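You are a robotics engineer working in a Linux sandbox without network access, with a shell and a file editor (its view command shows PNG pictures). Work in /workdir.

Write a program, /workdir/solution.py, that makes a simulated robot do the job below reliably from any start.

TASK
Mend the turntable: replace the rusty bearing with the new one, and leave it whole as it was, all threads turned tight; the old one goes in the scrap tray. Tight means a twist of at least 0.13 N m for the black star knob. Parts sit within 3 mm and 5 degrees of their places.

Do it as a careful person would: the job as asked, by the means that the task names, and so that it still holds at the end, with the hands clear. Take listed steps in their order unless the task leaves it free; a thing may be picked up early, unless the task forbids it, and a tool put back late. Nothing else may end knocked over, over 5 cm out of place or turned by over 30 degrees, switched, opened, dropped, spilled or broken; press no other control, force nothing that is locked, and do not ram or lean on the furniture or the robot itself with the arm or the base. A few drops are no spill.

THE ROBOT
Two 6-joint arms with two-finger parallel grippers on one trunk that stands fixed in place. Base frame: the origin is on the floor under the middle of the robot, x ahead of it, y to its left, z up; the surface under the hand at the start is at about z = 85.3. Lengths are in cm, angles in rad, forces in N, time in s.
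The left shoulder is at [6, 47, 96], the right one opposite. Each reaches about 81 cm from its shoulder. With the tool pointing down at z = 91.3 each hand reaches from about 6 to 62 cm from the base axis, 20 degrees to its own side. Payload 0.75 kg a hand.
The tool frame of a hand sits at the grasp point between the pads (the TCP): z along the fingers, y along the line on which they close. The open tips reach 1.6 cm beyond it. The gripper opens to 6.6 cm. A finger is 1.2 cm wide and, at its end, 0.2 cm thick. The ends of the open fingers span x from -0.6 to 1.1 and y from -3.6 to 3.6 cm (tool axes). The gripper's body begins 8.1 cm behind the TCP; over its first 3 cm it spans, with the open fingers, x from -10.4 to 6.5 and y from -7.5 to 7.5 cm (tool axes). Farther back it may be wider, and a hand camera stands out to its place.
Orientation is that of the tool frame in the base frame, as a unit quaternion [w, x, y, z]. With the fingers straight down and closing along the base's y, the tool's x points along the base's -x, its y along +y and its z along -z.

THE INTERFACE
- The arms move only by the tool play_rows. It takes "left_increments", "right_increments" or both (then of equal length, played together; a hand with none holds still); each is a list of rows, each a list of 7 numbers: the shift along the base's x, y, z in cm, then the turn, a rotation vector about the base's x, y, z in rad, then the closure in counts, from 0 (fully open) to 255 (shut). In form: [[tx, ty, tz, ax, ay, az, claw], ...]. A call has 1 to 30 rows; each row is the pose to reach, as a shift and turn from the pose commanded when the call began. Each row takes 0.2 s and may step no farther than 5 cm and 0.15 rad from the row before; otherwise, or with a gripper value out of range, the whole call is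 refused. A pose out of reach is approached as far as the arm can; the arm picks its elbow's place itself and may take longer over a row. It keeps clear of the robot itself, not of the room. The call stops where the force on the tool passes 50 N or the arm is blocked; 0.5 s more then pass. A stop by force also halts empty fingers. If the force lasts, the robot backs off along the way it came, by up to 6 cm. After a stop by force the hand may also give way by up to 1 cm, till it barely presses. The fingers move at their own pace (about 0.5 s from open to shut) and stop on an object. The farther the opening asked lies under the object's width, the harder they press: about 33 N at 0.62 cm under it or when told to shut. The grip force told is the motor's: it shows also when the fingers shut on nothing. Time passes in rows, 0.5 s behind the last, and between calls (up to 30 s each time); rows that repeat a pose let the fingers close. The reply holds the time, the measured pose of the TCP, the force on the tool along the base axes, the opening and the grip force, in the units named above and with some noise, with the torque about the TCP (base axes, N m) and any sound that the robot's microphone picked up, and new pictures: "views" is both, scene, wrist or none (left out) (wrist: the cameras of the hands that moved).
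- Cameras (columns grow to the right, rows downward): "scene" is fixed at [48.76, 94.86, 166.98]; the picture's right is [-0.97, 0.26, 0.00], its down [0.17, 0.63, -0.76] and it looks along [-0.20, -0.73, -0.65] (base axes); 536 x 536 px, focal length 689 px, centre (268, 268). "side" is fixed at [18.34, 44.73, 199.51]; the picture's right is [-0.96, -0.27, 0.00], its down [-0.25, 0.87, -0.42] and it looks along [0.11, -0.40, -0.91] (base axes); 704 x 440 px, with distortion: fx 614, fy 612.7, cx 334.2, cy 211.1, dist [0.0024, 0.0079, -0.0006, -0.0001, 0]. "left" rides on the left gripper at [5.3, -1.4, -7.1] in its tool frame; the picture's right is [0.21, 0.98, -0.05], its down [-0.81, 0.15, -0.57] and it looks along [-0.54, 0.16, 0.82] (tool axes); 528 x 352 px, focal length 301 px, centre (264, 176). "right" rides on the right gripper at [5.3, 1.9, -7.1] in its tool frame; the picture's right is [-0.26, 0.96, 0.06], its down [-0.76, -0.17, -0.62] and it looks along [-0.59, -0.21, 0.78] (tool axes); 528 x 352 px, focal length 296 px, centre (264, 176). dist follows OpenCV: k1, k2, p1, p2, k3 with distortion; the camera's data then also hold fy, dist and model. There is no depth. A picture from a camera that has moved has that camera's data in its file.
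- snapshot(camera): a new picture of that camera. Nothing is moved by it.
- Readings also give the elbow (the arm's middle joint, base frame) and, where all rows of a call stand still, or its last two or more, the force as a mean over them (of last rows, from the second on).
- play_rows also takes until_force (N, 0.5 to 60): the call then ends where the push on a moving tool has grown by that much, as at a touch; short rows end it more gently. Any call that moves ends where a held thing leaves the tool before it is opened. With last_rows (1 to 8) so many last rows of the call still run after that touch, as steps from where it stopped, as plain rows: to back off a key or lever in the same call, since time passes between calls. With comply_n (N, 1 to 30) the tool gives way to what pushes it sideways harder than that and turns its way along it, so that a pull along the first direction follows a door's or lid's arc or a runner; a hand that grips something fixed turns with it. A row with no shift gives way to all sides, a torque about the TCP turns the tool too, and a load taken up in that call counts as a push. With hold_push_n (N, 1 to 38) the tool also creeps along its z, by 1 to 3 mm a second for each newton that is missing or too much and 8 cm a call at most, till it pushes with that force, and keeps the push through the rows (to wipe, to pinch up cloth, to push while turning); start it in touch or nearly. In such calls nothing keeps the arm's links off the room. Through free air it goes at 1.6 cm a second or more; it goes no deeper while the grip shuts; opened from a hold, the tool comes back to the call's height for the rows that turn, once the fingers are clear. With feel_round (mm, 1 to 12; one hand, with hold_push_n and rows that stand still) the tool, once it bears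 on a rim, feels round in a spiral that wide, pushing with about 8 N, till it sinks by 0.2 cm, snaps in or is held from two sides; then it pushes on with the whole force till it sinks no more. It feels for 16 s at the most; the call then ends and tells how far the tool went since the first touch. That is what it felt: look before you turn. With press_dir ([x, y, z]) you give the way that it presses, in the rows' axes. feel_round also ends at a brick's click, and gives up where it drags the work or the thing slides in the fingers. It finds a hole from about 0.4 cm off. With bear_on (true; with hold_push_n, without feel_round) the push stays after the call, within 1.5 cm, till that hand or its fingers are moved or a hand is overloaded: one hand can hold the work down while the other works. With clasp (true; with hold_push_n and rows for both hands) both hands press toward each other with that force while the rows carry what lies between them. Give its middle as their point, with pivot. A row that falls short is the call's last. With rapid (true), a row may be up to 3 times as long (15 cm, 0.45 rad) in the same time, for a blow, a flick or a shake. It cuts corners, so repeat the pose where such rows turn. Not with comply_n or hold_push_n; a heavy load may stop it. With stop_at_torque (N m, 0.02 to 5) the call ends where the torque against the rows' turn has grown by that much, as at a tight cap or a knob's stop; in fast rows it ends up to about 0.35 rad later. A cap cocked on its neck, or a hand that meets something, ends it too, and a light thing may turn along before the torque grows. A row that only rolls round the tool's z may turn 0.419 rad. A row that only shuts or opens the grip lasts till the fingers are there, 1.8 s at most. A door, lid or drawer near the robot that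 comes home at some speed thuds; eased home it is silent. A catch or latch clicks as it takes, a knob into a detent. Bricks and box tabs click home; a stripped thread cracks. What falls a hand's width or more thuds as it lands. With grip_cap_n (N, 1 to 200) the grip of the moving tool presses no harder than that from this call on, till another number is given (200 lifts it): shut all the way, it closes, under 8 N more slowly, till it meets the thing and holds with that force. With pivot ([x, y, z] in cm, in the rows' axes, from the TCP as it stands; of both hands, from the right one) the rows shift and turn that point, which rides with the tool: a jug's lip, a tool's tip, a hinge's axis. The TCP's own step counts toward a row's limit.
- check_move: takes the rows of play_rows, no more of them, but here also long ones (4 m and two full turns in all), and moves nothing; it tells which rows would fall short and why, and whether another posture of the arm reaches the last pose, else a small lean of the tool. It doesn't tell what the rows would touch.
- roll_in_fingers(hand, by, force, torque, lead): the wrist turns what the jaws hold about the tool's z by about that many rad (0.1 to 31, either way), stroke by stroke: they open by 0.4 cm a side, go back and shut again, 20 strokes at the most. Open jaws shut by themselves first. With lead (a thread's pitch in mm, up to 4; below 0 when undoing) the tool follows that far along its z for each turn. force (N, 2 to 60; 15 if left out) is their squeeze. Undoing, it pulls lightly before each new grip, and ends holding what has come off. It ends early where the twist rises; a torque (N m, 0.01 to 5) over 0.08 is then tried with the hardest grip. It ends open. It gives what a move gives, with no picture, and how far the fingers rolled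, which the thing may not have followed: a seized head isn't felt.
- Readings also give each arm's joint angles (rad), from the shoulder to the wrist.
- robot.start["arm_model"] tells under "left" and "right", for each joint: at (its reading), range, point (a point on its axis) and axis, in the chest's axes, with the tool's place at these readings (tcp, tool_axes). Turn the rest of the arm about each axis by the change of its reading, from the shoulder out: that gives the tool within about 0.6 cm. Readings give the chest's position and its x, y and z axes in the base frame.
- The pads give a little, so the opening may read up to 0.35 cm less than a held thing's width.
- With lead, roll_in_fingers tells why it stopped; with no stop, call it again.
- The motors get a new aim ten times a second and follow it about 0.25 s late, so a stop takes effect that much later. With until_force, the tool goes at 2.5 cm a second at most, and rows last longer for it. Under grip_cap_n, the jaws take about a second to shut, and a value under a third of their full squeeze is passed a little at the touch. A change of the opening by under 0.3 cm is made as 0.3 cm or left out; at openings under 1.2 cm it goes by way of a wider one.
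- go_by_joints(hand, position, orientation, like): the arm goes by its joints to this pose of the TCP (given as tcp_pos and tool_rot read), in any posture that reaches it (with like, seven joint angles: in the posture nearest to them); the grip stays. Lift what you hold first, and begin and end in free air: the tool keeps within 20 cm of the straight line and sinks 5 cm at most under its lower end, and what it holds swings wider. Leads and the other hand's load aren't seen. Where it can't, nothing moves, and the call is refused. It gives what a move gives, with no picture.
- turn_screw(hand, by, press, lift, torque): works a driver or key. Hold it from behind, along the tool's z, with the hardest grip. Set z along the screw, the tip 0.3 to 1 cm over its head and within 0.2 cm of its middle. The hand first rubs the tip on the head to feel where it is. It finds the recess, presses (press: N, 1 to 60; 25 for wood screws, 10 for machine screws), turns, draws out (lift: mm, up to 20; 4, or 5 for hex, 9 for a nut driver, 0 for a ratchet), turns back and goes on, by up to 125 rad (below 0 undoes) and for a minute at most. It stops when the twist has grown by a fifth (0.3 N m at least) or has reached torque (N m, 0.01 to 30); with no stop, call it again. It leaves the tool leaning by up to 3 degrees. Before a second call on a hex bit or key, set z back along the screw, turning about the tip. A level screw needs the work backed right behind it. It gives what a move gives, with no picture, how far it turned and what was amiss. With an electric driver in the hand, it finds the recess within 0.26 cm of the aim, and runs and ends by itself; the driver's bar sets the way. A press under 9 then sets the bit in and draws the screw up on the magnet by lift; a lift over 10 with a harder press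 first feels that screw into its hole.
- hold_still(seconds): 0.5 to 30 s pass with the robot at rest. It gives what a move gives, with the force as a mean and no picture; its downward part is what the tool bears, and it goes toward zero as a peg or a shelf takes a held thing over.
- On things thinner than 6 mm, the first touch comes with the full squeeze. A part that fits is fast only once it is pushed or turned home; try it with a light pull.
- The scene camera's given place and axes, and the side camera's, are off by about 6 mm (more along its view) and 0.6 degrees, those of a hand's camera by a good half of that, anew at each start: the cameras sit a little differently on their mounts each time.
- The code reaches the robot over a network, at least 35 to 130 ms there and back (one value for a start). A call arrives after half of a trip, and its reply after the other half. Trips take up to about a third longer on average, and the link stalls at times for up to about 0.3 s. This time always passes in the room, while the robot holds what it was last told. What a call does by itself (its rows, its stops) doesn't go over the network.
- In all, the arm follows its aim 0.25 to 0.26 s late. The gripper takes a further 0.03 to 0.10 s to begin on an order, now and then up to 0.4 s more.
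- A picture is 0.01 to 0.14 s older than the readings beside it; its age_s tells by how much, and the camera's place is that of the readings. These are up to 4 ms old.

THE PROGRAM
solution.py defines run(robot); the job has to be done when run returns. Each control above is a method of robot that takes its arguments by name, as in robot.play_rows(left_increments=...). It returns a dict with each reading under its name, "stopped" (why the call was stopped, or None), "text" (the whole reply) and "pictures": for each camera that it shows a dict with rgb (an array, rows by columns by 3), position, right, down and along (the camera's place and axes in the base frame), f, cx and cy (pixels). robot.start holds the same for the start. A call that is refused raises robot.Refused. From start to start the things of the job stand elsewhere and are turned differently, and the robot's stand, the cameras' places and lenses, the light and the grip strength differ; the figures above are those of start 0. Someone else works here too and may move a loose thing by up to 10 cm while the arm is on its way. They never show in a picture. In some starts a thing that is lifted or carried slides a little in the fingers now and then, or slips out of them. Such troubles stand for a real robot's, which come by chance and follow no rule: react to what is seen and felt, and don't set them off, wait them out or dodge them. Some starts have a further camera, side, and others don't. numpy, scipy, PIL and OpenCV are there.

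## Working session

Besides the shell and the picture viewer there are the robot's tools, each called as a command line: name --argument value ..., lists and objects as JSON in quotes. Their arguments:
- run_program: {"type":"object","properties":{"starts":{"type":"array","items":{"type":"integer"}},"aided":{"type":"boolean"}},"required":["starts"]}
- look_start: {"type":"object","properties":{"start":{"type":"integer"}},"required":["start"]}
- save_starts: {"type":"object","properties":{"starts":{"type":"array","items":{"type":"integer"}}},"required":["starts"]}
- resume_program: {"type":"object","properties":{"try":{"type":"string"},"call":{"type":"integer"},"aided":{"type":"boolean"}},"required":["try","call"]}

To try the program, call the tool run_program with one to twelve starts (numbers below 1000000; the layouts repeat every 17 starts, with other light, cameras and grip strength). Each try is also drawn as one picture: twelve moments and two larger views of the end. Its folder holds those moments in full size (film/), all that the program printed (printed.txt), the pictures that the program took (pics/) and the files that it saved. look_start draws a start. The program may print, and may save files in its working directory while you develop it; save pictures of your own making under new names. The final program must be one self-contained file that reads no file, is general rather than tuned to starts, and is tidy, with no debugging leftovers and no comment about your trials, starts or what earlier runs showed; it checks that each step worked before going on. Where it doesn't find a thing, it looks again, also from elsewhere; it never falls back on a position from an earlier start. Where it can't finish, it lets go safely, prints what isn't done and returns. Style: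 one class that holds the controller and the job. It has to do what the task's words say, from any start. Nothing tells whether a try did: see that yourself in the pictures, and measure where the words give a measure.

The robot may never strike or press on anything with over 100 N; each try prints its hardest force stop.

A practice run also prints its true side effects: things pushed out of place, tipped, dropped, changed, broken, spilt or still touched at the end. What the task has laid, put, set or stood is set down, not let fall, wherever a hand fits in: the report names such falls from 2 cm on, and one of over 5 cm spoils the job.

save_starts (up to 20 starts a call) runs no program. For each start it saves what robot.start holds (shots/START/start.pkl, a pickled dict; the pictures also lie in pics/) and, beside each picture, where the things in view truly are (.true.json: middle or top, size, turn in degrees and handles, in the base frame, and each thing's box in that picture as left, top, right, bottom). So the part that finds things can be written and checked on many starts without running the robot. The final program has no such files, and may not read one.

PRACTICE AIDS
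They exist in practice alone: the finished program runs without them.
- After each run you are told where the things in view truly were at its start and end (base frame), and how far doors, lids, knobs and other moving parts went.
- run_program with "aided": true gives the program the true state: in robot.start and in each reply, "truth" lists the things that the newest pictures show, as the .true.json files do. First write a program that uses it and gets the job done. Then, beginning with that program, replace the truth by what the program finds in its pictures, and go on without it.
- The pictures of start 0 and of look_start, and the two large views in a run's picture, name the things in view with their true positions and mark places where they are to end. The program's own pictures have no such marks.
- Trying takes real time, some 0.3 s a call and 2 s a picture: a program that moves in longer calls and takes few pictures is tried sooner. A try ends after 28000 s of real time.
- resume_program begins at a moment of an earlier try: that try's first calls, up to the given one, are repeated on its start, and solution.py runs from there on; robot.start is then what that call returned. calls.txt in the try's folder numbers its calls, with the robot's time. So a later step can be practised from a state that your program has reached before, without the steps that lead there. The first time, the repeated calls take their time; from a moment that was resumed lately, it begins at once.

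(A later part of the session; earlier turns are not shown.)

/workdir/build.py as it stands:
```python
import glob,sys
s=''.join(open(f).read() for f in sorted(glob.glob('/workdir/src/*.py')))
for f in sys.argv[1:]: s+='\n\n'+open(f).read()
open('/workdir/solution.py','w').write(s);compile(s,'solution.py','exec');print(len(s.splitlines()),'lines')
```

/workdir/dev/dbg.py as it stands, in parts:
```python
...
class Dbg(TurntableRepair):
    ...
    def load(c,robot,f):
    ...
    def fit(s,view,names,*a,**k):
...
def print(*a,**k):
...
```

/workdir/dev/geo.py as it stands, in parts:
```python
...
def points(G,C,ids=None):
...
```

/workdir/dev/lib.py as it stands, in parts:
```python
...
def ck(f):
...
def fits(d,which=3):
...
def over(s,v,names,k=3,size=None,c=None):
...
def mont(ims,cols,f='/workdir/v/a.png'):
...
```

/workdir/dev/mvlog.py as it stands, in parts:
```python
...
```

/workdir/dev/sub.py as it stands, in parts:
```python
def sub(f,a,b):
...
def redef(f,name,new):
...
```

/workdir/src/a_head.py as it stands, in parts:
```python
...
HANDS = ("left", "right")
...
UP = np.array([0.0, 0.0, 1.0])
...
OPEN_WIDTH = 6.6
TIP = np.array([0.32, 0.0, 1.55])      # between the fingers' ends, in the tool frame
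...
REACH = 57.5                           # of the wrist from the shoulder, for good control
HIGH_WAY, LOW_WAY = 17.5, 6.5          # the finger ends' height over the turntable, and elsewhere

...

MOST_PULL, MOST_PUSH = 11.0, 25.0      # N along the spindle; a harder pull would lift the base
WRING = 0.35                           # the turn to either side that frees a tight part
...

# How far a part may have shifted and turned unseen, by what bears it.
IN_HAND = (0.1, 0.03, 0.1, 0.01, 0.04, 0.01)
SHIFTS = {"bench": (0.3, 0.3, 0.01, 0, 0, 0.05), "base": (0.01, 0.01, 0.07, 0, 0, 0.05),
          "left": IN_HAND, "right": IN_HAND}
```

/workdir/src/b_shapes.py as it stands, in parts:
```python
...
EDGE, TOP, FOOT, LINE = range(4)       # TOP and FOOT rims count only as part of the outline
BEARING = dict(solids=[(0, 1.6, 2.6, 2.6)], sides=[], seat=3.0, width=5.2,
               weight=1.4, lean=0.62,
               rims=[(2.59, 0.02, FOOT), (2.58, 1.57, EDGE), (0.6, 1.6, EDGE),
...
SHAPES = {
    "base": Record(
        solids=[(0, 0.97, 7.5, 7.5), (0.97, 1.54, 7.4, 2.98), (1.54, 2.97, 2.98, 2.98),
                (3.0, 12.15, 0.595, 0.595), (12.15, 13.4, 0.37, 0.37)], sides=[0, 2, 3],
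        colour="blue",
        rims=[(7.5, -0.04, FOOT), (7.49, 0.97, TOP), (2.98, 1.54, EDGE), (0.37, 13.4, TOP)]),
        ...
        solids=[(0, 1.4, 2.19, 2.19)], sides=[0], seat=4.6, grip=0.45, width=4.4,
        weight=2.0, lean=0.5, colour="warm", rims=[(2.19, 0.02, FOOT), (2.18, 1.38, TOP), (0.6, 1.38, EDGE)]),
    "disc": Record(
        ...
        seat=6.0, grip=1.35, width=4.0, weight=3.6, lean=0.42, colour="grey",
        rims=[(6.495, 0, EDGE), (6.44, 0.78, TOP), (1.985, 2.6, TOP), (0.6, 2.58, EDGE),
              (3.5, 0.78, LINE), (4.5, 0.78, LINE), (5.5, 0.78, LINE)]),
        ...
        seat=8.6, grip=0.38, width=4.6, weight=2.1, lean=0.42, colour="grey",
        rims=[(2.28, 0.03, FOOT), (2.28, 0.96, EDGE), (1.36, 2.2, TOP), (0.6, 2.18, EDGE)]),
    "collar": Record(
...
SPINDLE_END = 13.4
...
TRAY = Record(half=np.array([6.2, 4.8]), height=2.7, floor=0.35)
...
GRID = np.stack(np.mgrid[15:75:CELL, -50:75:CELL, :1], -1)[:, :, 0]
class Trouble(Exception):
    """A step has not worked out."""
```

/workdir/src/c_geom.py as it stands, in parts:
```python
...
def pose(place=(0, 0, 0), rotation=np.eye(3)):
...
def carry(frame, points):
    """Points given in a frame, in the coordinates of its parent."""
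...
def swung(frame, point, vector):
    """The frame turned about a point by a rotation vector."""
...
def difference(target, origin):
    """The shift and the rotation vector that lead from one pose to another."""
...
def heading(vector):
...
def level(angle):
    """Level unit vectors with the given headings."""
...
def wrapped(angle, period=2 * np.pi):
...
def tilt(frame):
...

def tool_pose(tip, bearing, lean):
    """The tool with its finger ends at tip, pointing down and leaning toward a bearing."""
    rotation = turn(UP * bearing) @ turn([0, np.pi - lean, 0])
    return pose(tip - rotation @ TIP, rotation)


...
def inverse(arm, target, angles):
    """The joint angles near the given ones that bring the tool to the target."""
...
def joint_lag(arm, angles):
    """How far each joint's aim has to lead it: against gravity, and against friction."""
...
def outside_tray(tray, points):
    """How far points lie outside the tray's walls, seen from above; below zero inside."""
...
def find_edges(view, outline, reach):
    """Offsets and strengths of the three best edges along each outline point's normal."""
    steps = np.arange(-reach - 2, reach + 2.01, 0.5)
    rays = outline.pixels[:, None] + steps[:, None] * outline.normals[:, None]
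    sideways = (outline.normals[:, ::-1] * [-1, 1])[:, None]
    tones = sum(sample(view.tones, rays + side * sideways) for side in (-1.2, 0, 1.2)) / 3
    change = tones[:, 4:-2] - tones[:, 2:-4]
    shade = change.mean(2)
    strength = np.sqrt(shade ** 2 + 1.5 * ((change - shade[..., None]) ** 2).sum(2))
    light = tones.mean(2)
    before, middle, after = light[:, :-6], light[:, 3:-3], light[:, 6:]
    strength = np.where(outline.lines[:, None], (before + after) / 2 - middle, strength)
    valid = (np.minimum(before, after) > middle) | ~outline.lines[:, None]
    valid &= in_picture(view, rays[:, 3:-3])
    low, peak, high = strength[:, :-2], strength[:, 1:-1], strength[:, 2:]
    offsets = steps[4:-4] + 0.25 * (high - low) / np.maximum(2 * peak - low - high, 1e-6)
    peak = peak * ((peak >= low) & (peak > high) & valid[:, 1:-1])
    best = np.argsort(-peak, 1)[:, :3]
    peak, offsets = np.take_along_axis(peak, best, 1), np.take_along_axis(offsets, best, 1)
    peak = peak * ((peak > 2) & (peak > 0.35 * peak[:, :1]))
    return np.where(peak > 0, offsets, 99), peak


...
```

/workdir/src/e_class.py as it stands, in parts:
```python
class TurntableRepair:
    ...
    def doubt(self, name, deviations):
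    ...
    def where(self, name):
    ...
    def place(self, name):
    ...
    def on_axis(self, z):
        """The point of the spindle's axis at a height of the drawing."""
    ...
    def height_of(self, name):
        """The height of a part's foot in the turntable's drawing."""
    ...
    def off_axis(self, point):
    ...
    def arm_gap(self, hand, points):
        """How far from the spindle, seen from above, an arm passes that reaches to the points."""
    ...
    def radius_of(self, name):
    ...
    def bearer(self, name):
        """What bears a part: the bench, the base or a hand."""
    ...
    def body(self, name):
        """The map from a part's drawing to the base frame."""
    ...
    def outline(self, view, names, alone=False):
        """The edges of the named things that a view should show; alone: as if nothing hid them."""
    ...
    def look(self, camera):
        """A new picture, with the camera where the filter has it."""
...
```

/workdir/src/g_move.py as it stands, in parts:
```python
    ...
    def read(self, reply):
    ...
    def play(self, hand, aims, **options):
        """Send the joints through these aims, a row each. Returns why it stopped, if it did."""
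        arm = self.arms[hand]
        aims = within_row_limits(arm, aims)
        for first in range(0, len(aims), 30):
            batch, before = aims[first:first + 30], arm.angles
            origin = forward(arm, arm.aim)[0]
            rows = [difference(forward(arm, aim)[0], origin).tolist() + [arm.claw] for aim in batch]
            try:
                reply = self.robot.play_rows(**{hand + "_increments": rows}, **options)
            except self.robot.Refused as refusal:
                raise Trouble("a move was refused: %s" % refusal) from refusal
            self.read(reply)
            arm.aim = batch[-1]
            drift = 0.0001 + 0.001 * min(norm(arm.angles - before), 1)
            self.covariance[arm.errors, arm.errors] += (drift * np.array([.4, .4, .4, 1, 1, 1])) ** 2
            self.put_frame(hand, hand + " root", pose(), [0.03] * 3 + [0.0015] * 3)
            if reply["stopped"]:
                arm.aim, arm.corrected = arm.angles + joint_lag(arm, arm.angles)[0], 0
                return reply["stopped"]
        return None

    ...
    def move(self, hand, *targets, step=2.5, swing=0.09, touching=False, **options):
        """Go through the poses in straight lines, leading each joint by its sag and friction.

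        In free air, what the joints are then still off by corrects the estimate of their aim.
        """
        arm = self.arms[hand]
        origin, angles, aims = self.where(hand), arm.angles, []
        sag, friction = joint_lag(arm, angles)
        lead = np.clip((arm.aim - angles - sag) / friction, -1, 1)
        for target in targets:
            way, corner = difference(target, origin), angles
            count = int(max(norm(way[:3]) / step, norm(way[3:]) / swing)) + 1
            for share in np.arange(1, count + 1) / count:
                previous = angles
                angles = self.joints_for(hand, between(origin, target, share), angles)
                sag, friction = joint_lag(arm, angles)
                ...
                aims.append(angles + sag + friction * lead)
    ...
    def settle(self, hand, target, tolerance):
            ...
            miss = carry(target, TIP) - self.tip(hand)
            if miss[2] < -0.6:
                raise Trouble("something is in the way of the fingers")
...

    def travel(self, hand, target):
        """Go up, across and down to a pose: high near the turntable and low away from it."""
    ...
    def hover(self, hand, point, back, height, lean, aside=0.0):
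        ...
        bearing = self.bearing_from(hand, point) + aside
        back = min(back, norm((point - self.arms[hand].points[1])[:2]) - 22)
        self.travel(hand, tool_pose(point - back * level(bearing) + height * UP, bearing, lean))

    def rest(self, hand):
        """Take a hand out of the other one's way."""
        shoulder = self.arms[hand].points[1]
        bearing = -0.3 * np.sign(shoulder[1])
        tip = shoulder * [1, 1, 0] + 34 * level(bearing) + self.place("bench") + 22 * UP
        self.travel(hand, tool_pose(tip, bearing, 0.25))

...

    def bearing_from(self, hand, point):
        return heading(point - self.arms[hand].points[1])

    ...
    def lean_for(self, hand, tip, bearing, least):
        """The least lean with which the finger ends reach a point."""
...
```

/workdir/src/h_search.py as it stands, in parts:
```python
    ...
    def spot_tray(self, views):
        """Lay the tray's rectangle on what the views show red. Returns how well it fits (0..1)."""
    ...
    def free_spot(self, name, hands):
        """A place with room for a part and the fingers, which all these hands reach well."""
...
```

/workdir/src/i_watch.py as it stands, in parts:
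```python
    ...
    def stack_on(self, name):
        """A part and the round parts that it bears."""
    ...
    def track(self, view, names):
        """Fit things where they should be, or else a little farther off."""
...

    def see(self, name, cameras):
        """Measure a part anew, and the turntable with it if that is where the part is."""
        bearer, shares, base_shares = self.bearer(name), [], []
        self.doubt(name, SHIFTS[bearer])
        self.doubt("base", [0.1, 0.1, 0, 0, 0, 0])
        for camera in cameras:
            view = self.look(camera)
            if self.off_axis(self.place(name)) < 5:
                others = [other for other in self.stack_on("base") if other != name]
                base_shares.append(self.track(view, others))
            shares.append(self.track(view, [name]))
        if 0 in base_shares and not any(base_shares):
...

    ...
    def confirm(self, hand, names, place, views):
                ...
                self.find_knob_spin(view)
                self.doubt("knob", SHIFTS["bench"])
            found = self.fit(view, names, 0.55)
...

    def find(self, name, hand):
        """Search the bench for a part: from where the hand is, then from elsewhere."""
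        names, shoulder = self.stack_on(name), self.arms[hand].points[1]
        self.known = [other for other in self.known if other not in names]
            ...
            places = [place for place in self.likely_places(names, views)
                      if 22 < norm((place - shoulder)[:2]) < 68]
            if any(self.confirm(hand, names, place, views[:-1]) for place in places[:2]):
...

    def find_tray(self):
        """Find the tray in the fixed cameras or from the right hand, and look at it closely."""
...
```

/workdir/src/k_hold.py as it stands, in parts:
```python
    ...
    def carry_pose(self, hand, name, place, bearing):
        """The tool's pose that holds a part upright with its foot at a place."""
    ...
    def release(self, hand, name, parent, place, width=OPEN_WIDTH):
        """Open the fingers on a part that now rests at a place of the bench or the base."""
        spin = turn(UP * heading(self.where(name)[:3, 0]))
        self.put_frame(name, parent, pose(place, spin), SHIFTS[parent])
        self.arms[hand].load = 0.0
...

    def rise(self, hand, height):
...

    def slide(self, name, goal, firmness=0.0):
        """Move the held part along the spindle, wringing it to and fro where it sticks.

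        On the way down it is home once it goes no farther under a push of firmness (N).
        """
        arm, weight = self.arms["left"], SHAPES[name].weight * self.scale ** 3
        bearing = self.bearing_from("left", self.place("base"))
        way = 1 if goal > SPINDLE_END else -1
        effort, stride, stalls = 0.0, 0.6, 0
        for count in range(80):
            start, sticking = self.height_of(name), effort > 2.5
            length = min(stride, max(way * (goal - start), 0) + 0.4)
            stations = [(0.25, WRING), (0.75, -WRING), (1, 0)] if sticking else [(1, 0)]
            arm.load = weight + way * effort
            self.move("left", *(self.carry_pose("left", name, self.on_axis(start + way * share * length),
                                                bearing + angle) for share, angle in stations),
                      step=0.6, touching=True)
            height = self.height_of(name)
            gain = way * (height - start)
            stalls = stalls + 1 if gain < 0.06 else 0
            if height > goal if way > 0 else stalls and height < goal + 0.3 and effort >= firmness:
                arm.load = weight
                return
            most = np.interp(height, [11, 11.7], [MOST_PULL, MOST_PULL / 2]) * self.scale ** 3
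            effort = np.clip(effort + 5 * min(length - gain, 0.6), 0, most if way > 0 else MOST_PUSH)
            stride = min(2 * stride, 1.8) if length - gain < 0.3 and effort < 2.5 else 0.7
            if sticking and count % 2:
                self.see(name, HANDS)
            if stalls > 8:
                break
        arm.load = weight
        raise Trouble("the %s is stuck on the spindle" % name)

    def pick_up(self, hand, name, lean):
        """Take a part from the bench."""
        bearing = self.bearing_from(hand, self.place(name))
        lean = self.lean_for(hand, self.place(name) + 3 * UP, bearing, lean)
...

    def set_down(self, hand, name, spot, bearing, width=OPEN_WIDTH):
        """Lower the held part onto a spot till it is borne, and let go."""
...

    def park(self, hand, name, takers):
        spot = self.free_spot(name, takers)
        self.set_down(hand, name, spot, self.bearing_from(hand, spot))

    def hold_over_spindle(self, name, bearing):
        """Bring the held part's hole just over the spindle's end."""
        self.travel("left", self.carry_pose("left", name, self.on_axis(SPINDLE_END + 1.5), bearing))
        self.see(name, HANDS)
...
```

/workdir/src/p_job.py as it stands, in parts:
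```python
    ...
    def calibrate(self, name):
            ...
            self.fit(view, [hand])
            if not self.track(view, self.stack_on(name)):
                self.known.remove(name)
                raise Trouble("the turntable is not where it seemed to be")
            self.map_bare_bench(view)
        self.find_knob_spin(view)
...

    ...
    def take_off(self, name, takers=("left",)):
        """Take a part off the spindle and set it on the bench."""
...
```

```bash
cd /workdir && cat > /tmp/q.py <<'E'
exec(open('/workdir/dev/lib.py').read())
s=ck('/workdir/runs/018_start13/ck_238.pkl');a=s.arms['left'];sh=a.points[1];print(sh,a.points,a.limits,a.home,s.place('bench'))
for lean in (0.62,0.5):
  for h in (0.7,3.5,14,18):
    r=[]
    for d in (28,30,35,40,45,50,55,60):
        q=inverse(a,tool_pose(sh*[1,1,0]+d*level(-0.5)+UP*(85.3+h),-0.5,lean),np.array([0.5,0.,1.5,0,1.0,0]))
        r.append(q[4])
    print(lean,h,np.array(r))
E
python3 /tmp/q.py; grep -n -A3 -B8 "out of reach" runs/018_start13/dbg.txt | head -24 | cut -c1-260
```

```text
[ 5.99 47.   96.01] [[  5.99  47.    91.2 ]
 [  5.99  47.    96.01]
 [  9.97  42.4  125.99]
 [ 22.59  27.82 131.26]
 [ 28.91  20.52 133.9 ]
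 [ 28.8   20.64 123.43]] [[-3.05  3.05]
 [-1.82  1.22]
 [ 0.03  3.11]
 [-3.05  3.05]
 [-1.83  2.2 ]
 [-3.05  3.05]] [0.86 0.   1.3  0.   1.85 0.86] [-0.   -0.   85.46]
0.62 0.7 [0.1  0.09 0.09 0.13 0.19 0.26 0.35 0.46]
0.62 3.5 [0.26 0.24 0.22 0.24 0.28 0.34 0.43 0.53]
0.62 14 [0.74 0.7  0.65 0.63 0.64 0.67 0.73 0.83]
0.62 18 [0.88 0.85 0.79 0.77 0.77 0.8  0.86 0.96]
0.5 0.7 [0.28 0.27 0.28 0.32 0.38 0.46 0.55 0.67]
0.5 3.5 [0.42 0.41 0.4  0.42 0.47 0.54 0.63 0.74]
0.5 14 [0.87 0.84 0.8  0.79 0.81 0.86 0.93 1.04]
0.5 18 [1.01 0.99 0.94 0.93 0.94 0.99 1.06 1.18]
192- fit 102 @267 right rusty  0.648 [48.35 13.73 96.43] d [-0.01  0.    0.02] tilt 0.1 T [48.  13.8 96.3] 1 age 0
193-T268 rusty  z 10.98 L 6.8 3 [ 0.05  0.01 -0.05] [-8. -2.] 97.0 2 [48.  13.7 85.4] -94.0
194-T269 rusty  z 12.57 L 7.0 3 [ 0.3  -0.05  0.95] [-30.  -5.] 98.6 3 [48.1 13.7 85.4] -94.0
195- fit 103 @270 left base None [48.34 13.74 85.47] d [0. 0. 0.] tilt 0.0 T [48.1 13.7 85.4] 0 age 0
196- fit 104 @270 left rusty  0.815 [48.55 13.53 98.78] d [ 0.    0.   -0.04] tilt 1.1 T [48.2 13.5 98.6] 3 age 0
197- fit 105 @271 right base 0.977 [48.42 13.63 85.47] d [ 0.07 -0.11 -0.  ] tilt 0.0 T [48.1 13.7 85.4] 0 age 0
198- fit 106 @271 right rusty  0 [48.55 13.53 98.78] d [0. 0. 0.] tilt 1.1 T [48.2 13.5 98.6] 3 age 0
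199- fit 107 @271 right rusty  0.527 [48.48 13.59 97.81] d [-0.08  0.07 -0.97] tilt 21.3 T [48.2 13.5 98.6] 3 age 0
200:  !! 272 play_rows None ["left hand out of reach, approached as far as the arm can: row 4 (row 4: the arm can't take that pose from this posture; short by 0.6 cm and 0.105 rad)"]
201-T272 rusty  z 12.61 L 2.5 1 [ 0.38  0.04 -0.41] [161.   7.] 98.9 15 [48.1 13.7 85.4] -94.0
202:  !! 273 play_rows None ["left hand out of reach, approached as far as the arm can: row 11 (row 11: the arm can't take that pose from this posture; short by 0.6 cm and 0.087 rad)"]
203-T273 rusty  z 12.79 L 4.7 3 [ 0.44 -0.13 -0.51] [140.  -6.] 99.0 16 [48.1 13.7 85.4] -94.0
204- fit 108 @274 left base None [48.41 13.63 85.47] d [0. 0. 0.] tilt 0.0 T [48.1 13.7 85.4] 0 age 0
205- fit 109 @274 left rusty  0 [48.46 13.38 99.05] d [0. 0. 0.] tilt 8.0 T [47.8 13.6 99. ] 16 age 0
206- fit 110 @274 left rusty  0.545 [48.79 13.28 99.61] d [ 0.32 -0.1   0.56] tilt 7.5 T [47.8 13.6 99. ] 16 age 0
207- fit 111 @275 right base 0.982 [48.41 13.63 85.47] d [ 0. -0. -0.] tilt 0.0 T [48.1 13.7 85.4] 0 age 0
208- fit 112 @275 right rusty  0 [48.79 13.28 99.61] d [0. 0. 0.] tilt 7.5 T [47.8 13.6 99. ] 16 age 0
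209- fit 113 @275 right rusty  0 [48.79 13.28 99.61] d [0. 0. 0.] tilt 7.5 T [47.8 13.6 99. ] 16 age 0
210-PRINT Trying again, as a move was refused: row 1 steps farther than a row can; nothing moved.
211- spot rusty bearing [40.5  -7.25 85.47]
212:  !! 277 play_rows None ["left hand out of reach, approached as far as the arm can: row 1 (row 1: the arm can't take that pose from this posture; short by 2.5 cm and 0.122 rad)"]
213-OFF277 left [-6.36 21.14 10.07] [ 0.66  0.08  1.98 -1.34  0.02  1.37]
214- fit 114 @278 left base None [48.41 13.63 85.47] d [0. 0. 0.] tilt 0.0 T [48.1 13.7 85.4] 0 age 0
215- fit 115 @278 left rusty  0.802 [48.51 13.43 99.99] d [-0.28  0.15  0.39] tilt 14.4 T [47.8 13.6 99. ] 16 age 0
```

```bash
cd /workdir && cat > dev/t2.py <<'E'
exec(open('/workdir/dev/lib.py').read())
import collections
name=sys.argv[1];rims=eval(sys.argv[2]);runs=sys.argv[3:]
acc=collections.defaultdict(list)
sh=SHAPES[name];keep=(sh.rims,sh.sides)
for d in runs:
    for k,(s,v,names,r) in fits(d).items():
        if names!=[name] or not r: continue
        key=v.camera+'/'+s.bearer(name)
        for rim in rims:
            sh.rims,sh.sides=[rim],[]
            o=s.outline(v,[name])
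            if len(o.points)<4: continue
            off,st=find_edges(v,o,3);i=np.abs(off).argmin(1);n=np.arange(len(i));dist=norm(o.points-v.pose[:3,3],axis=1)
            near=dist<norm(carry(s.body(name),rim[1]*UP)-v.pose[:3,3])
            ok=(np.abs(off[n,i])<0.7+0.02*v.focal[0]/dist)&(st[n,i]>3)
            for w,m in(('near',near),('far',~near)):
                if m.sum()>2: acc[key,rim,w].append((m.sum(),ok[m].mean(),np.median(off[n,i][m&(st[n,i]>3)]) if (m&(st[n,i]>3)).any() else np.nan))
for k in sorted(acc):
    a=np.array(acc[k]);print(*k,len(a),'n %.0f share %.2f min %.2f off %.1f'%(a[:,0].mean(),a[:,1].mean(),a[:,1].min(),np.nanmedian(a[:,2])))
E
python3 dev/t2.py disc "[(6.495,0,0),(6.44,.78,0),(1.985,2.6,0),(1.985,.78,0),(.6,2.6,0),(3.5,.78,3),(4.5,.78,3),(5.5,.78,3)]" runs/018_start* 2>&1 | grep -E "^left/(left|base)"
```

```text
left/base (0.6, 2.6, 0) far 3 n 3 share 1.00 min 1.00 off 0.4
left/base (0.6, 2.6, 0) near 4 n 15 share 0.73 min 0.25 off 0.7
left/base (1.985, 0.78, 0) near 4 n 18 share 0.51 min 0.27 off -0.0
left/base (1.985, 2.6, 0) far 4 n 20 share 0.54 min 0.40 off 0.2
left/base (1.985, 2.6, 0) near 4 n 22 share 0.79 min 0.36 off -0.0
left/base (3.5, 0.78, 3) far 4 n 24 share 0.84 min 0.50 off 0.6
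left/base (3.5, 0.78, 3) near 3 n 15 share 0.72 min 0.56 off -0.5
left/base (4.5, 0.78, 3) far 4 n 41 share 0.78 min 0.31 off 0.8
left/base (4.5, 0.78, 3) near 3 n 8 share 0.82 min 0.67 off -0.2
left/base (5.5, 0.78, 3) far 4 n 48 share 0.83 min 0.33 off 0.7
left/base (5.5, 0.78, 3) near 1 n 10 share 0.50 min 0.50 off 0.2
left/base (6.44, 0.78, 0) far 4 n 49 share 0.51 min 0.33 off 0.5
left/base (6.44, 0.78, 0) near 1 n 5 share 0.60 min 0.60 off -0.6
left/left (0.6, 2.6, 0) far 4 n 16 share 0.84 min 0.62 off -0.1
left/left (0.6, 2.6, 0) near 5 n 15 share 0.17 min 0.07 off 2.1
left/left (1.985, 0.78, 0) near 5 n 20 share 0.67 min 0.57 off -0.0
left/left (1.985, 2.6, 0) far 5 n 20 share 0.43 min 0.21 off -0.7
left/left (1.985, 2.6, 0) near 5 n 19 share 0.82 min 0.78 off 0.3
left/left (3.5, 0.78, 3) far 5 n 5 share 0.79 min 0.17 off -0.4
left/left (3.5, 0.78, 3) near 5 n 25 share 0.44 min 0.06 off 0.2
left/left (4.5, 0.78, 3) far 5 n 9 share 0.73 min 0.40 off -0.8
left/left (4.5, 0.78, 3) near 5 n 20 share 0.26 min 0.00 off 0.0
left/left (5.5, 0.78, 3) far 5 n 23 share 0.59 min 0.30 off -0.9
left/left (5.5, 0.78, 3) near 5 n 13 share 0.12 min 0.00 off -0.3
left/left (6.44, 0.78, 0) far 5 n 29 share 0.39 min 0.00 off -1.1
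left/left (6.44, 0.78, 0) near 2 n 6 share 0.32 min 0.14 off 0.1
```

```bash
cd /workdir && cat > /tmp/v.py <<'E'
exec(open('/workdir/dev/lib.py').read())
SHAPES['disc'].rims=[(6.495,0,0),(6.44,.78,1),(1.985,2.6,0),(1.985,.78,0),(.6,2.6,0),(3.5,.78,3),(4.5,.78,3),(5.5,.78,3)]
ims=[]
for d in sorted(glob.glob('runs/018_*')):
    for k,(s,v,names,r) in fits(d).items():
        if names==['disc'] and s.bearer('disc')=='left' and v.camera=='left' and s.off_axis(s.place('disc'))>5:
            b=s.where('disc');r2=s.fit(v,names,0.1);print(d,k,r,round(r2,2),difference(s.where('disc'),b))
            ims.append(over(s,v,names,1.5));break
mont(ims,2)
E
python3 /tmp/v.py
```

```text
runs/018_start1 61 0.759493670886076 0.71 [ 0.02  0.04 -0.04 -0.    0.01 -0.  ]
runs/018_start13 61 0 0.56 [ 0.02  0.05 -0.08 -0.    0.    0.  ]
runs/018_start4 63 0 0.57 [ 0.01 -0.04 -0.03  0.    0.    0.  ]
runs/018_start6 65 0.7579617834394905 0.72 [-0.01 -0.    0.01 -0.    0.   -0.  ]
```

View /workdir/v/a.png

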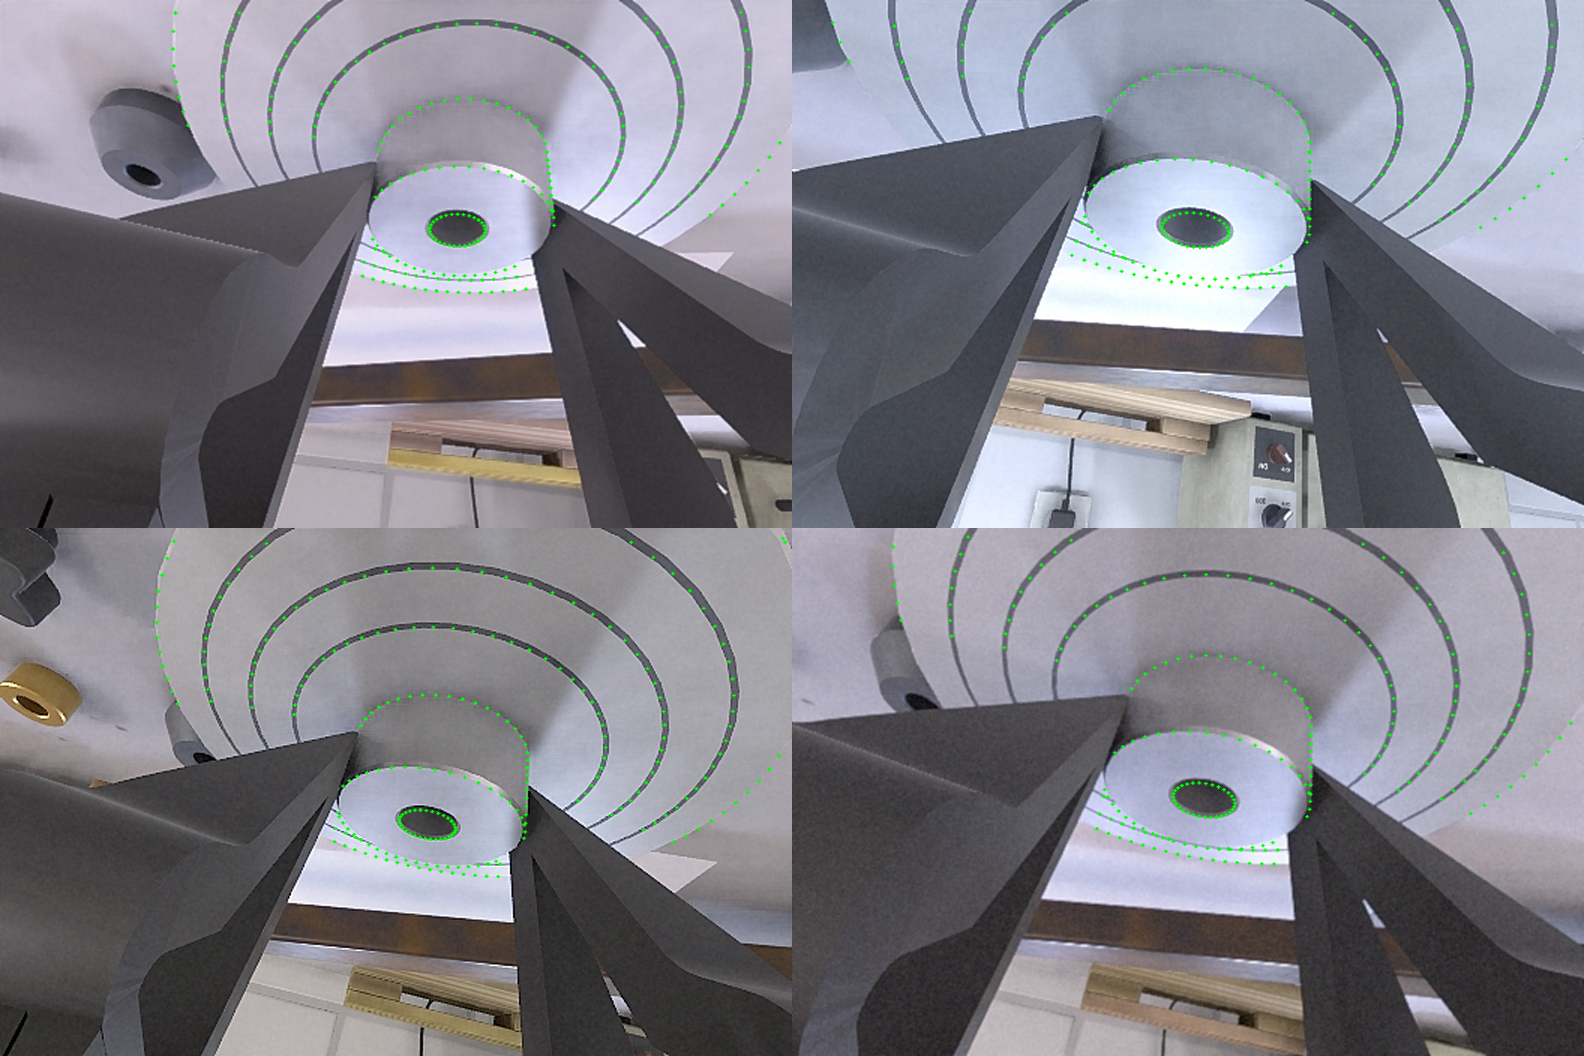

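```bash
cd /workdir && grep -B8 -A5 "^OFF71" runs/018_start1/dbg.txt | cut -c1-170; cat > /tmp/q.py <<'E'
exec(open('/workdir/dev/lib.py').read())
C=pickle.load(open('runs/018_start1/calls.pkl','rb'))
for n,name,k,o in C[66:73]:
    r=k.get('left_increments');print(n,name,r and (len(r),np.array(r[-1])),np.array(o.get('left_tcp_pos',[])),o.get('left_wrist_force'),o.get('left_width'))
import json
out=[]
for i in range(17):
    T=json.load(open(glob.glob('shots/%d/pics/*scene.true.json'%i)[0]));T=T['things'] if isinstance(T,dict) else T
    t=[x for x in T if 'scrap' in x['name']]
    if t: t=t[0];d=np.array(t['centre'][:2])-[6,-47];out.append((i,round(norm(d)),round(np.degrees(heading(d))),round(t['yaw'])))
print(out)
E
python3 /tmp/q.py
```

```text
 fit 35 @46 left knob 0.913 [42.28 11.02 96.96] d [-0.01 -0.01 -0.03] tilt 0.0 T [42.5 11.1 96.8] 0 age 0
T49 knob z 12.56 L 0.2 1 [ 0.02 -0.03 -0.06] [ 3. -2.] 96.9 0 [42.5 11.1 85. ] -86.0 tw -0.02 lag 0.002 w 3.13 76.0
T53 knob z 12.61 L 0.2 1 [ 0.07 -0.09 -0.05] [-7. -1.] 96.9 0 [42.5 11.1 85. ] -86.0 tw -0.08 lag 0.007 w 3.15 -165.0
T57 knob z 12.69 L 0.2 1 [-0.01 -0.05 -0.02] [6. 0.] 96.9 0 [42.5 11.2 85. ] -86.0 tw -0.03 lag -0.001 w 3.13 -44.0
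 fit 36 @59 left stack 0.815 [42.26 11.04 95.28] d [-0.01  0.02 -0.  ] tilt 0.0 T [42.4 11.2 95.2] 0 age 0
 fit 37 @59 left knob 0.886 [42.25 11.04 97.07] d [-0.02  0.    0.  ] tilt 0.0 T [42.5 11.2 97. ] 0 age 0
T62 knob z 12.69 L 0.2 1 [ 0.03 -0.07 -0.06] [ 6. -2.] 97.0 0 [42.5 11.1 85. ] -86.0 tw -0.04 lag 0.004 w 3.13 75.0
T67 knob z 12.74 L 0.2 1 [ 0.01 -0.05 -0.05] [-3. -2.] 97.0 0 [42.5 11.1 85. ] -86.0 tw -0.04 lag 0.002 w 3.13 -164.0
OFF71 left [ 0.07 -0.    0.83] [ 0.7   0.46  1.1   0.2   1.46 -1.15]
PRINT Trying again, as something is in the way of the fingers.
 fit 38 @74 left stack 0.95 [42.29 11.01 95.29] d [ 0.04 -0.03  0.01] tilt 0.0 T [42.5 11.1 95.2] 0 age 0
 fit 39 @74 left knob 0.95 [42.27 11.02 97.19] d [-0.02  0.01  0.03] tilt 0.0 T [42.5 11.1 97. ] 0 age 0
 fit 40 @75 right stack 0.893 [42.31 11.02 95.28] d [ 0.03  0.   -0.  ] tilt 0.0 T [42.5 11.1 95.2] 0 age 0
 fit 41 @75 right knob 0.703 [42.31 11.02 97.18] d [ 0.   -0.   -0.01] tilt 0.0 T [42.5 11.1 97. ] 0 age 0
67 play_rows (18, array([  0.1 ,  -0.06,  -0.3 ,  -0.01,   0.07,   2.1 , 255.  ])) [42.38 11.18 99.93] [-7.1, 8.8, 0.0] 3.13
68 play_rows (1, array([ 0.  , -0.01, -0.08, -0.  , -0.  , -0.  , 38.  ])) [42.34 11.19 99.92] [-5.9, 6.1, -1.7] 5.63
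69 play_rows (18, array([ 0.12,  0.04,  0.13,  0.  , -0.07, -2.08, 38.  ])) [ 42.52  10.97 100.  ] [-8.8, 6.6, -4.6] 5.63
70 play_rows (5, array([-0.44,  0.22,  0.81, -0.01, -0.01, -0.  , 38.  ])) [42.18 11.32 99.8 ] [10.7, -8.6, 1.2] 5.63
71 play_rows (5, array([ 0.26, -0.14,  0.25, -0.  , -0.  , -0.  , 38.  ])) [ 42.47  11.13 100.88] [5.1, -4.0, 3.5] 5.63
72 play_rows (1, array([ 0., -0.,  0., -0., -0.,  0.,  0.])) [ 42.46  11.16 100.8 ] [5.6, -3.1, 3.1] 6.6
73 play_rows (4, array([-0.03,  0.05,  2.25,  0.01,  0.01,  0.  ,  0.  ])) [ 42.15  11.27 103.44] [-8.4, 6.7, -3.2] 6.6Traceback (most recent call last):
  File "/tmp/q.py", line 10, in <module>
    if t: t=t[0];d=np.array(t['centre'][:2])-[6,-47];out.append((i,round(norm(d)),round(np.degrees(heading(d))),round(t['yaw'])))
                            ~^^^^^^^^^^
KeyError: 'centre'
```

```bash
cd /workdir && cat dev/a11.py | head -12; cat > /tmp/e.py <<'E'
exec(open('/workdir/dev/sub.py').read())
# shapes
sub('src/b_shapes.py','weight=1.4, lean=0.62','weight=1.4, lean=0.55')
sub('src/b_shapes.py','(1.985, 2.6, TOP), (0.6, 2.58, EDGE)','(1.985, 2.6, EDGE), (0.63, 2.6, EDGE)')
sub('src/b_shapes.py','(0.6, 2.18, EDGE)','(0.61, 2.2, EDGE)')
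sub('src/b_shapes.py','(0.6, 1.38, EDGE)','(0.61, 1.4, EDGE)')
sub('src/c_geom.py','''    light = tones.mean(2)
    before, middle, after = light[:, :-6], light[:, 3:-3], light[:, 6:]
''','''    light = np.pad(tones.mean(2), ((0, 0), (4, 4)), "edge")
    before, middle = np.maximum(light[:, :-14], light[:, 4:-10]), light[:, 7:-7]
    after = np.maximum(light[:, 10:-4], light[:, 14:])
''')
# moving
sub('src/g_move.py','''            if reply["stopped"]:
                arm.aim, arm.corrected = arm.angles + joint_lag(arm, arm.angles)[0], 0
                return reply["stopped"]
''','''            if reply["stopped"] or "out of reach" in reply["text"]:
                arm.aim, arm.corrected = arm.angles + joint_lag(arm, arm.angles)[0], 0
                return reply["stopped"] or "the %s hand fell short of a pose" % hand
''')
sub('src/g_move.py','''        lead = np.clip((arm.aim - angles - sag) / friction, -1, 1)
        for target''','''        lead = np.clip((arm.aim - angles - sag) / friction, -1, 1)
        low = np.minimum(np.maximum(arm.limits[:, 0], LEAST_BEND), angles - 0.02)
        for target''')
sub('src/g_move.py','''                sag, friction = joint_lag(arm, angles)
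                lead = np.clip(lead +''','''                if (angles < low).any() or (angles > arm.limits[:, 1]).any():
                    raise Trouble("a pose is out of the %s hand's reach" % hand)
                sag, friction = joint_lag(arm, angles)
                lead = np.clip(lead +''')
sub('src/a_head.py','''HIGH_WAY, LOW_WAY''','''LEAST_BEND = [-4, -4, 0.25, -4, 0.04, -4]      # keeps the elbow and the wrist from straightening
HIGH_WAY, LOW_WAY''')
sub('src/g_move.py','if miss[2] < -0.6:','if miss[2] < -0.6 and attempt > 1:')
sub('src/c_geom.py','''def tool_pose(''','''def lean_of(tool):
    return np.pi - tilt(tool)


def tool_pose(''')
# watching
redef('src/i_watch.py','track','''
    def follow(self, names, views):
        """Fit things where they should be or, if no view shows them there, farther off.

        Returns whether they were found, or None if they are out of view.
        """
        before = self.covariance
        for deviations in SHIFTS[self.bearer(names[0])]:
            self.covariance = before.copy()
            self.doubt(names[0], deviations)
            shares = [self.fit(view, names, 0.58) for view in views]
            if any(shares):
                return True
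        self.covariance = before
        return False if 0 in shares else None

    def see_turntable(self, views, without=None):
        names = [name for name in self.stack_on("base") if name != without]
        if self.follow(names, views) is False:
            self.known.remove("base")
            raise Trouble("the turntable is not where it was")
''')
redef('src/i_watch.py','see','''
    def see(self, name, cameras):
        """Measure a part anew, and the turntable with it if that is where the part is."""
        views = [self.look(camera) for camera in cameras]
        if self.off_axis(self.place(name)) < 5:
            self.see_turntable(views, without=name)
        if not self.follow([name], views):
            if self.bearer(name) not in HANDS:
                self.known.remove(name)
            raise Trouble("the %s is not where it was" % name)
''')
sub('src/a_head.py','''# How far a part may have shifted and turned unseen, by what bears it.
IN_HAND = (0.1, 0.03, 0.1, 0.01, 0.04, 0.01)
SHIFTS = {"bench": (0.3, 0.3, 0.01, 0, 0, 0.05), "base": (0.01, 0.01, 0.07, 0, 0, 0.05),
          "left": IN_HAND, "right": IN_HAND}
''','''# How far a part may have shifted and turned unseen, by what bears it: as a rule, and at times.
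IN_HAND = np.outer([1, 3], [0.1, 0.03, 0.1, 0.01, 0.04, 0.01])
SHIFTS = {"bench": np.outer([1, 3, 8], [0.13, 0.13, 0.004, 0, 0, 0.03]),
          "base": np.outer([1, 4], [0.01, 0.01, 0.07, 0, 0, 0.05]),
          "left": IN_HAND, "right": IN_HAND}
''')
sub('src/i_watch.py','self.doubt("knob", SHIFTS["bench"])','self.doubt("knob", SHIFTS["bench"][1])')
sub('src/k_hold.py','pose(place, spin), SHIFTS[parent])','pose(place, spin), 1.5 * SHIFTS[parent][0])')
sub('src/p_job.py','''            if not self.track(view, self.stack_on(name)):
                self.known.remove(name)
                raise Trouble("the turntable is not where it seemed to be")
''','''            self.see_turntable([view])
''')
# sliding
redef('src/k_hold.py','slide','''
    def slide(self, name, goal, firmness=0.0):
        """Move the held part along the spindle, wringing it to and fro where it sticks.

        Short strides on the way up keep the pull from lifting the base. On the way down the
        part is home once it goes no farther under a push of firmness (N).
        """
        arm, weight = self.arms["left"], SHAPES[name].weight * self.scale ** 3
        bearing = self.bearing_from("left", self.place("base"))
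        way = 1 if goal > SPINDLE_END else -1
        effort, stride, stalls = 0.0, 0.5, 0
        for count in range(90):
            start, sticking = self.height_of(name), effort > 2.4
            length = min(stride, max(way * (goal - start), 0) + 0.4)
            stations = [(0.25, WRING), (0.75, -WRING), (1, 0)] if sticking else [(1, 0)]
            targets = [self.carry_pose("left", name, self.on_axis(start + way * share * length),
                                       bearing + angle) for share, angle in stations]
            arm.load = weight + way * effort
            self.move("left", *targets, step=0.6, swing=0.12, touching=True)
            arm.load, height = weight, self.height_of(name)
            gain = way * (height - start)
            stalls = stalls + 1 if gain < 0.06 else 0
            if height > goal if way > 0 else stalls and height < goal + 0.3 and effort >= firmness:
                return
            if stalls > 12:
                break
            most = (MOST_PULL + 0.5 * stalls) * self.scale ** 3 if way > 0 else MOST_PUSH
            effort = np.clip(effort + 5 * min(length - gain, 0.6), 0, most)
            if length - gain < 0.3 and effort < 2.4:
                stride = min(2 * stride, 1.8)
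            else:
                stride = np.interp(way * effort, [3, 6], [0.7, 0.3])
            if sticking and count % 4 == 0:
                self.see_turntable([self.look("right")])
        raise Trouble("the %s is stuck on the spindle" % name)
''')
sub('src/a_head.py','MOST_PULL, MOST_PUSH = 11.0, 25.0 ','MOST_PULL, MOST_PUSH = 8.0, 25.0  ')
redef('src/k_hold.py','set_down','''
    def laying_pose(self, hand, name, place, bearing):
        """As carry_pose, but with the part tipped onto its edge if the wrist needs that."""
        target = self.carry_pose(hand, name, place, bearing)
        least = self.lean_for(hand, carry(target, TIP), bearing, 0)
        excess = lean_of(target) - np.clip(lean_of(target), least, 0.6)
        edge = place + np.sign(excess) * self.radius_of(name) * level(bearing)
        return swung(target, edge, excess * level(bearing + np.pi / 2))

    def set_down(self, hand, name, spot, bearing, width=OPEN_WIDTH):
        """Lower the held part onto a spot till it is borne, and let go."""
        def clearance():
            part = self.where(name)
            return part[2, 3] - self.radius_of(name) * np.sin(tilt(part)) - spot[2]

        self.follow([name], [self.look(hand)])
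        self.move(hand, self.laying_pose(hand, name, spot + 0.7 * UP, bearing), step=0.8)
        for _ in range(2):
            if 0.4 < clearance() < 1.5:
                self.move(hand, self.laying_pose(hand, name, spot - 0.7 * UP, bearing), step=0.35,
                          touching=True)
        if abs(clearance()) > 0.45:
            self.taken |= norm((GRID - spot)[..., :2], axis=2) < self.radius_of(name) + 2
            raise Trouble("the %s did not come down on a level place" % name)
        place = np.r_[self.place(name)[:2], spot[2]] - self.place("bench")
        self.move(hand, self.where(hand), touching=True)
        self.release(hand, name, "bench", place, width)
        self.rise(hand, 3.5)
''')
sub('src/k_hold.py','''        for _ in range(2):
            if 0.4 < clearance() < 1.5:
                self.move(hand, self.laying_pose(hand, name, spot - 0.7 * UP, bearing), step=0.35,
                          touching=True)
''','''        if clearance() < 1.5:
            self.move(hand, self.laying_pose(hand, name, spot - 0.7 * UP, bearing), step=0.35,
                      touching=True)
''')
redef('src/k_hold.py','park','''
    def park(self, hand, name, takers):
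        spot = self.free_spot(name, takers)
        bearing = self.bearing_from(hand, spot)
        self.travel(hand, self.laying_pose(hand, name, spot + 4 * UP, bearing))
        self.set_down(hand, name, spot, bearing)
''')
redef('src/p_job.py','scrap','''
    def tray_spot(self):
        """The middle of the tray's floor, and the bearing at which the fingers have most room."""
        spot = self.tray[:3, 3] + self.place("bench") + TRAY.floor * UP
        radial = self.bearing_from("right", spot)
        return spot, radial + wrapped(heading(self.tray[:3, 1]) - radial, np.pi)

    def scrap(self, name):
        """Pass a part to the right hand by way of the bench, and set it into the tray."""
        if self.bearer(name) == "right":
            self.park("right", name, ["right"])
        if self.bearer(name) == "bench" and self.distance_from("right", self.place(name)) > 68:
            self.pick_up("left", name, SHAPES[name].lean)
        self.take_off(name, HANDS)
        self.rest("left")
        self.arms["right"].busy = True
        self.find_tray()
        spot, bearing = self.tray_spot()
        self.pick_up("right", name, 0.2)
        self.travel("right", self.laying_pose("right", name, spot + 7 * UP, bearing))
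        self.spot_tray([self.look(camera) for camera in self.fixed_cameras + ["right"]])
        if norm(self.tray_spot()[0] - spot) > 1.5:
            raise Trouble("the scrap tray is not where it was")
        self.set_down("right", name, spot, bearing, self.arms["right"].width + 1.0)
        self.find_tray()
        self.see(name, ["right"])
        if outside_tray(self.tray, self.place(name)) > -2:
            raise Trouble("the %s is not in the tray" % name)
''')
sub('src/g_move.py','''    def bearing_from(self''','''    def distance_from(self, hand, points):
        return norm((points - self.arms[hand].points[1])[..., :2], axis=-1)

    def bearing_from(self''')
sub('src/g_move.py','min(back, norm((point - self.arms[hand].points[1])[:2]) - 22)','min(back, self.distance_from(hand, point) - 22)')
sub('src/h_search.py','''            shoulder = self.arms[hand].points[1]
            distance = norm((GRID - shoulder)[..., :2], axis=2)
            gap = self.arm_gap(hand, GRID)
''','''            distance, gap = self.distance_from(hand, GRID), self.arm_gap(hand, GRID)
''')
sub('src/i_watch.py','names, shoulder = self.stack_on(name), self.arms[hand].points[1]','names = self.stack_on(name)')
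sub('src/i_watch.py','22 < norm((place - shoulder)[:2]) < 68','22 < self.distance_from(hand, place) < 68')
E
python3 /tmp/e.py && python3 /tmp/v.py; cat > /tmp/q.py <<'E'
import json,glob,numpy as np
out=[]
for i in range(17):
    T=json.load(open(glob.glob('/workdir/shots/%d/pics/*scene.true.json'%i)[0]));T=T['things'] if isinstance(T,dict) else T
    t=[x for x in T if x['name']=='scrap tray']
    if not i: print(t)
    if t: t=t[0];k=[k for k in t if k in('middle','top','centre','top_middle')][0];d=np.array(t[k][:2])-[6,-47];out.append((i,round(np.hypot(*d)),round(np.degrees(np.arctan2(d[1],d[0]))),t.get('turn',t.get('yaw'))))
print(out)
E
python3 /tmp/q.py
```

```text
exec(open('/workdir/dev/lib.py').read())
import json
def truth(i):
    T={}
    for f in glob.glob('/workdir/shots/%d/**/*.true.json'%i,recursive=True):
        t=json.load(open(f))
        for x in (t['things'] if isinstance(t,dict) else t): T[x['name']]=x
    return T
if __name__=='__main__':
  for i in range(17):
    T=truth(i);s=TurntableRepair(Record(start=pickle.load(open('shots/%d/start.pkl'%i,'rb'))))
    k=np.r_[T['turntable base']['centre'][:2],T['turntable base']['foot_top_z'][0]];t=T['scrap tray'];c=np.r_[t['centre'][:2],k[2]];R=turn(UP*np.radians(t['yaw']));half=np.array(t['size'][:2])/2-.55
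runs/018_start1 61 0.759493670886076 0.8 [ 0.02  0.04 -0.04 -0.    0.01 -0.  ]
runs/018_start13 61 0 0.76 [ 0.    0.04 -0.07 -0.    0.    0.  ]
runs/018_start4 63 0 0.87 [-0.02 -0.05 -0.03 -0.    0.    0.  ]
runs/018_start6 65 0.7579617834394905 0.83 [-0.01 -0.    0.01 -0.    0.   -0.  ]
[{'name': 'scrap tray', 'centre': [41.7, -21.0, 86.6], 'size': [12.6, 9.6, 2.7], 'yaw': -91.0, 'tilt': 0, 'foot_top_z': [85.3, 87.9], 'box': [125, 182, 181, 233]}]
[(0, 44, 36, -91.0), (1, 54, 38, -100.0), (2, 54, 38, -73.0), (3, 54, 32, -69.0), (4, 52, 57, -79.0), (5, 48, 43, -98.0), (6, 44, 46, -63.0), (7, 52, 49, -90.0), (8, 51, 46, -88.0), (9, 41, 41, -91.0), (11, 53, 30, -95.0), (12, 45, 47, -91.0), (13, 54, 38, -110.0), (14, 54, 44, -106.0), (15, 51, 48, -110.0), (16, 44, 41, -72.0)]
```

```bash
cd /workdir && grep -n "track(" src/*; python3 build.py dev/dbg.py dev/mvlog.py && python3 -m pyflakes solution.py 2>/dev/null | head
```

```text
1531 lines
```

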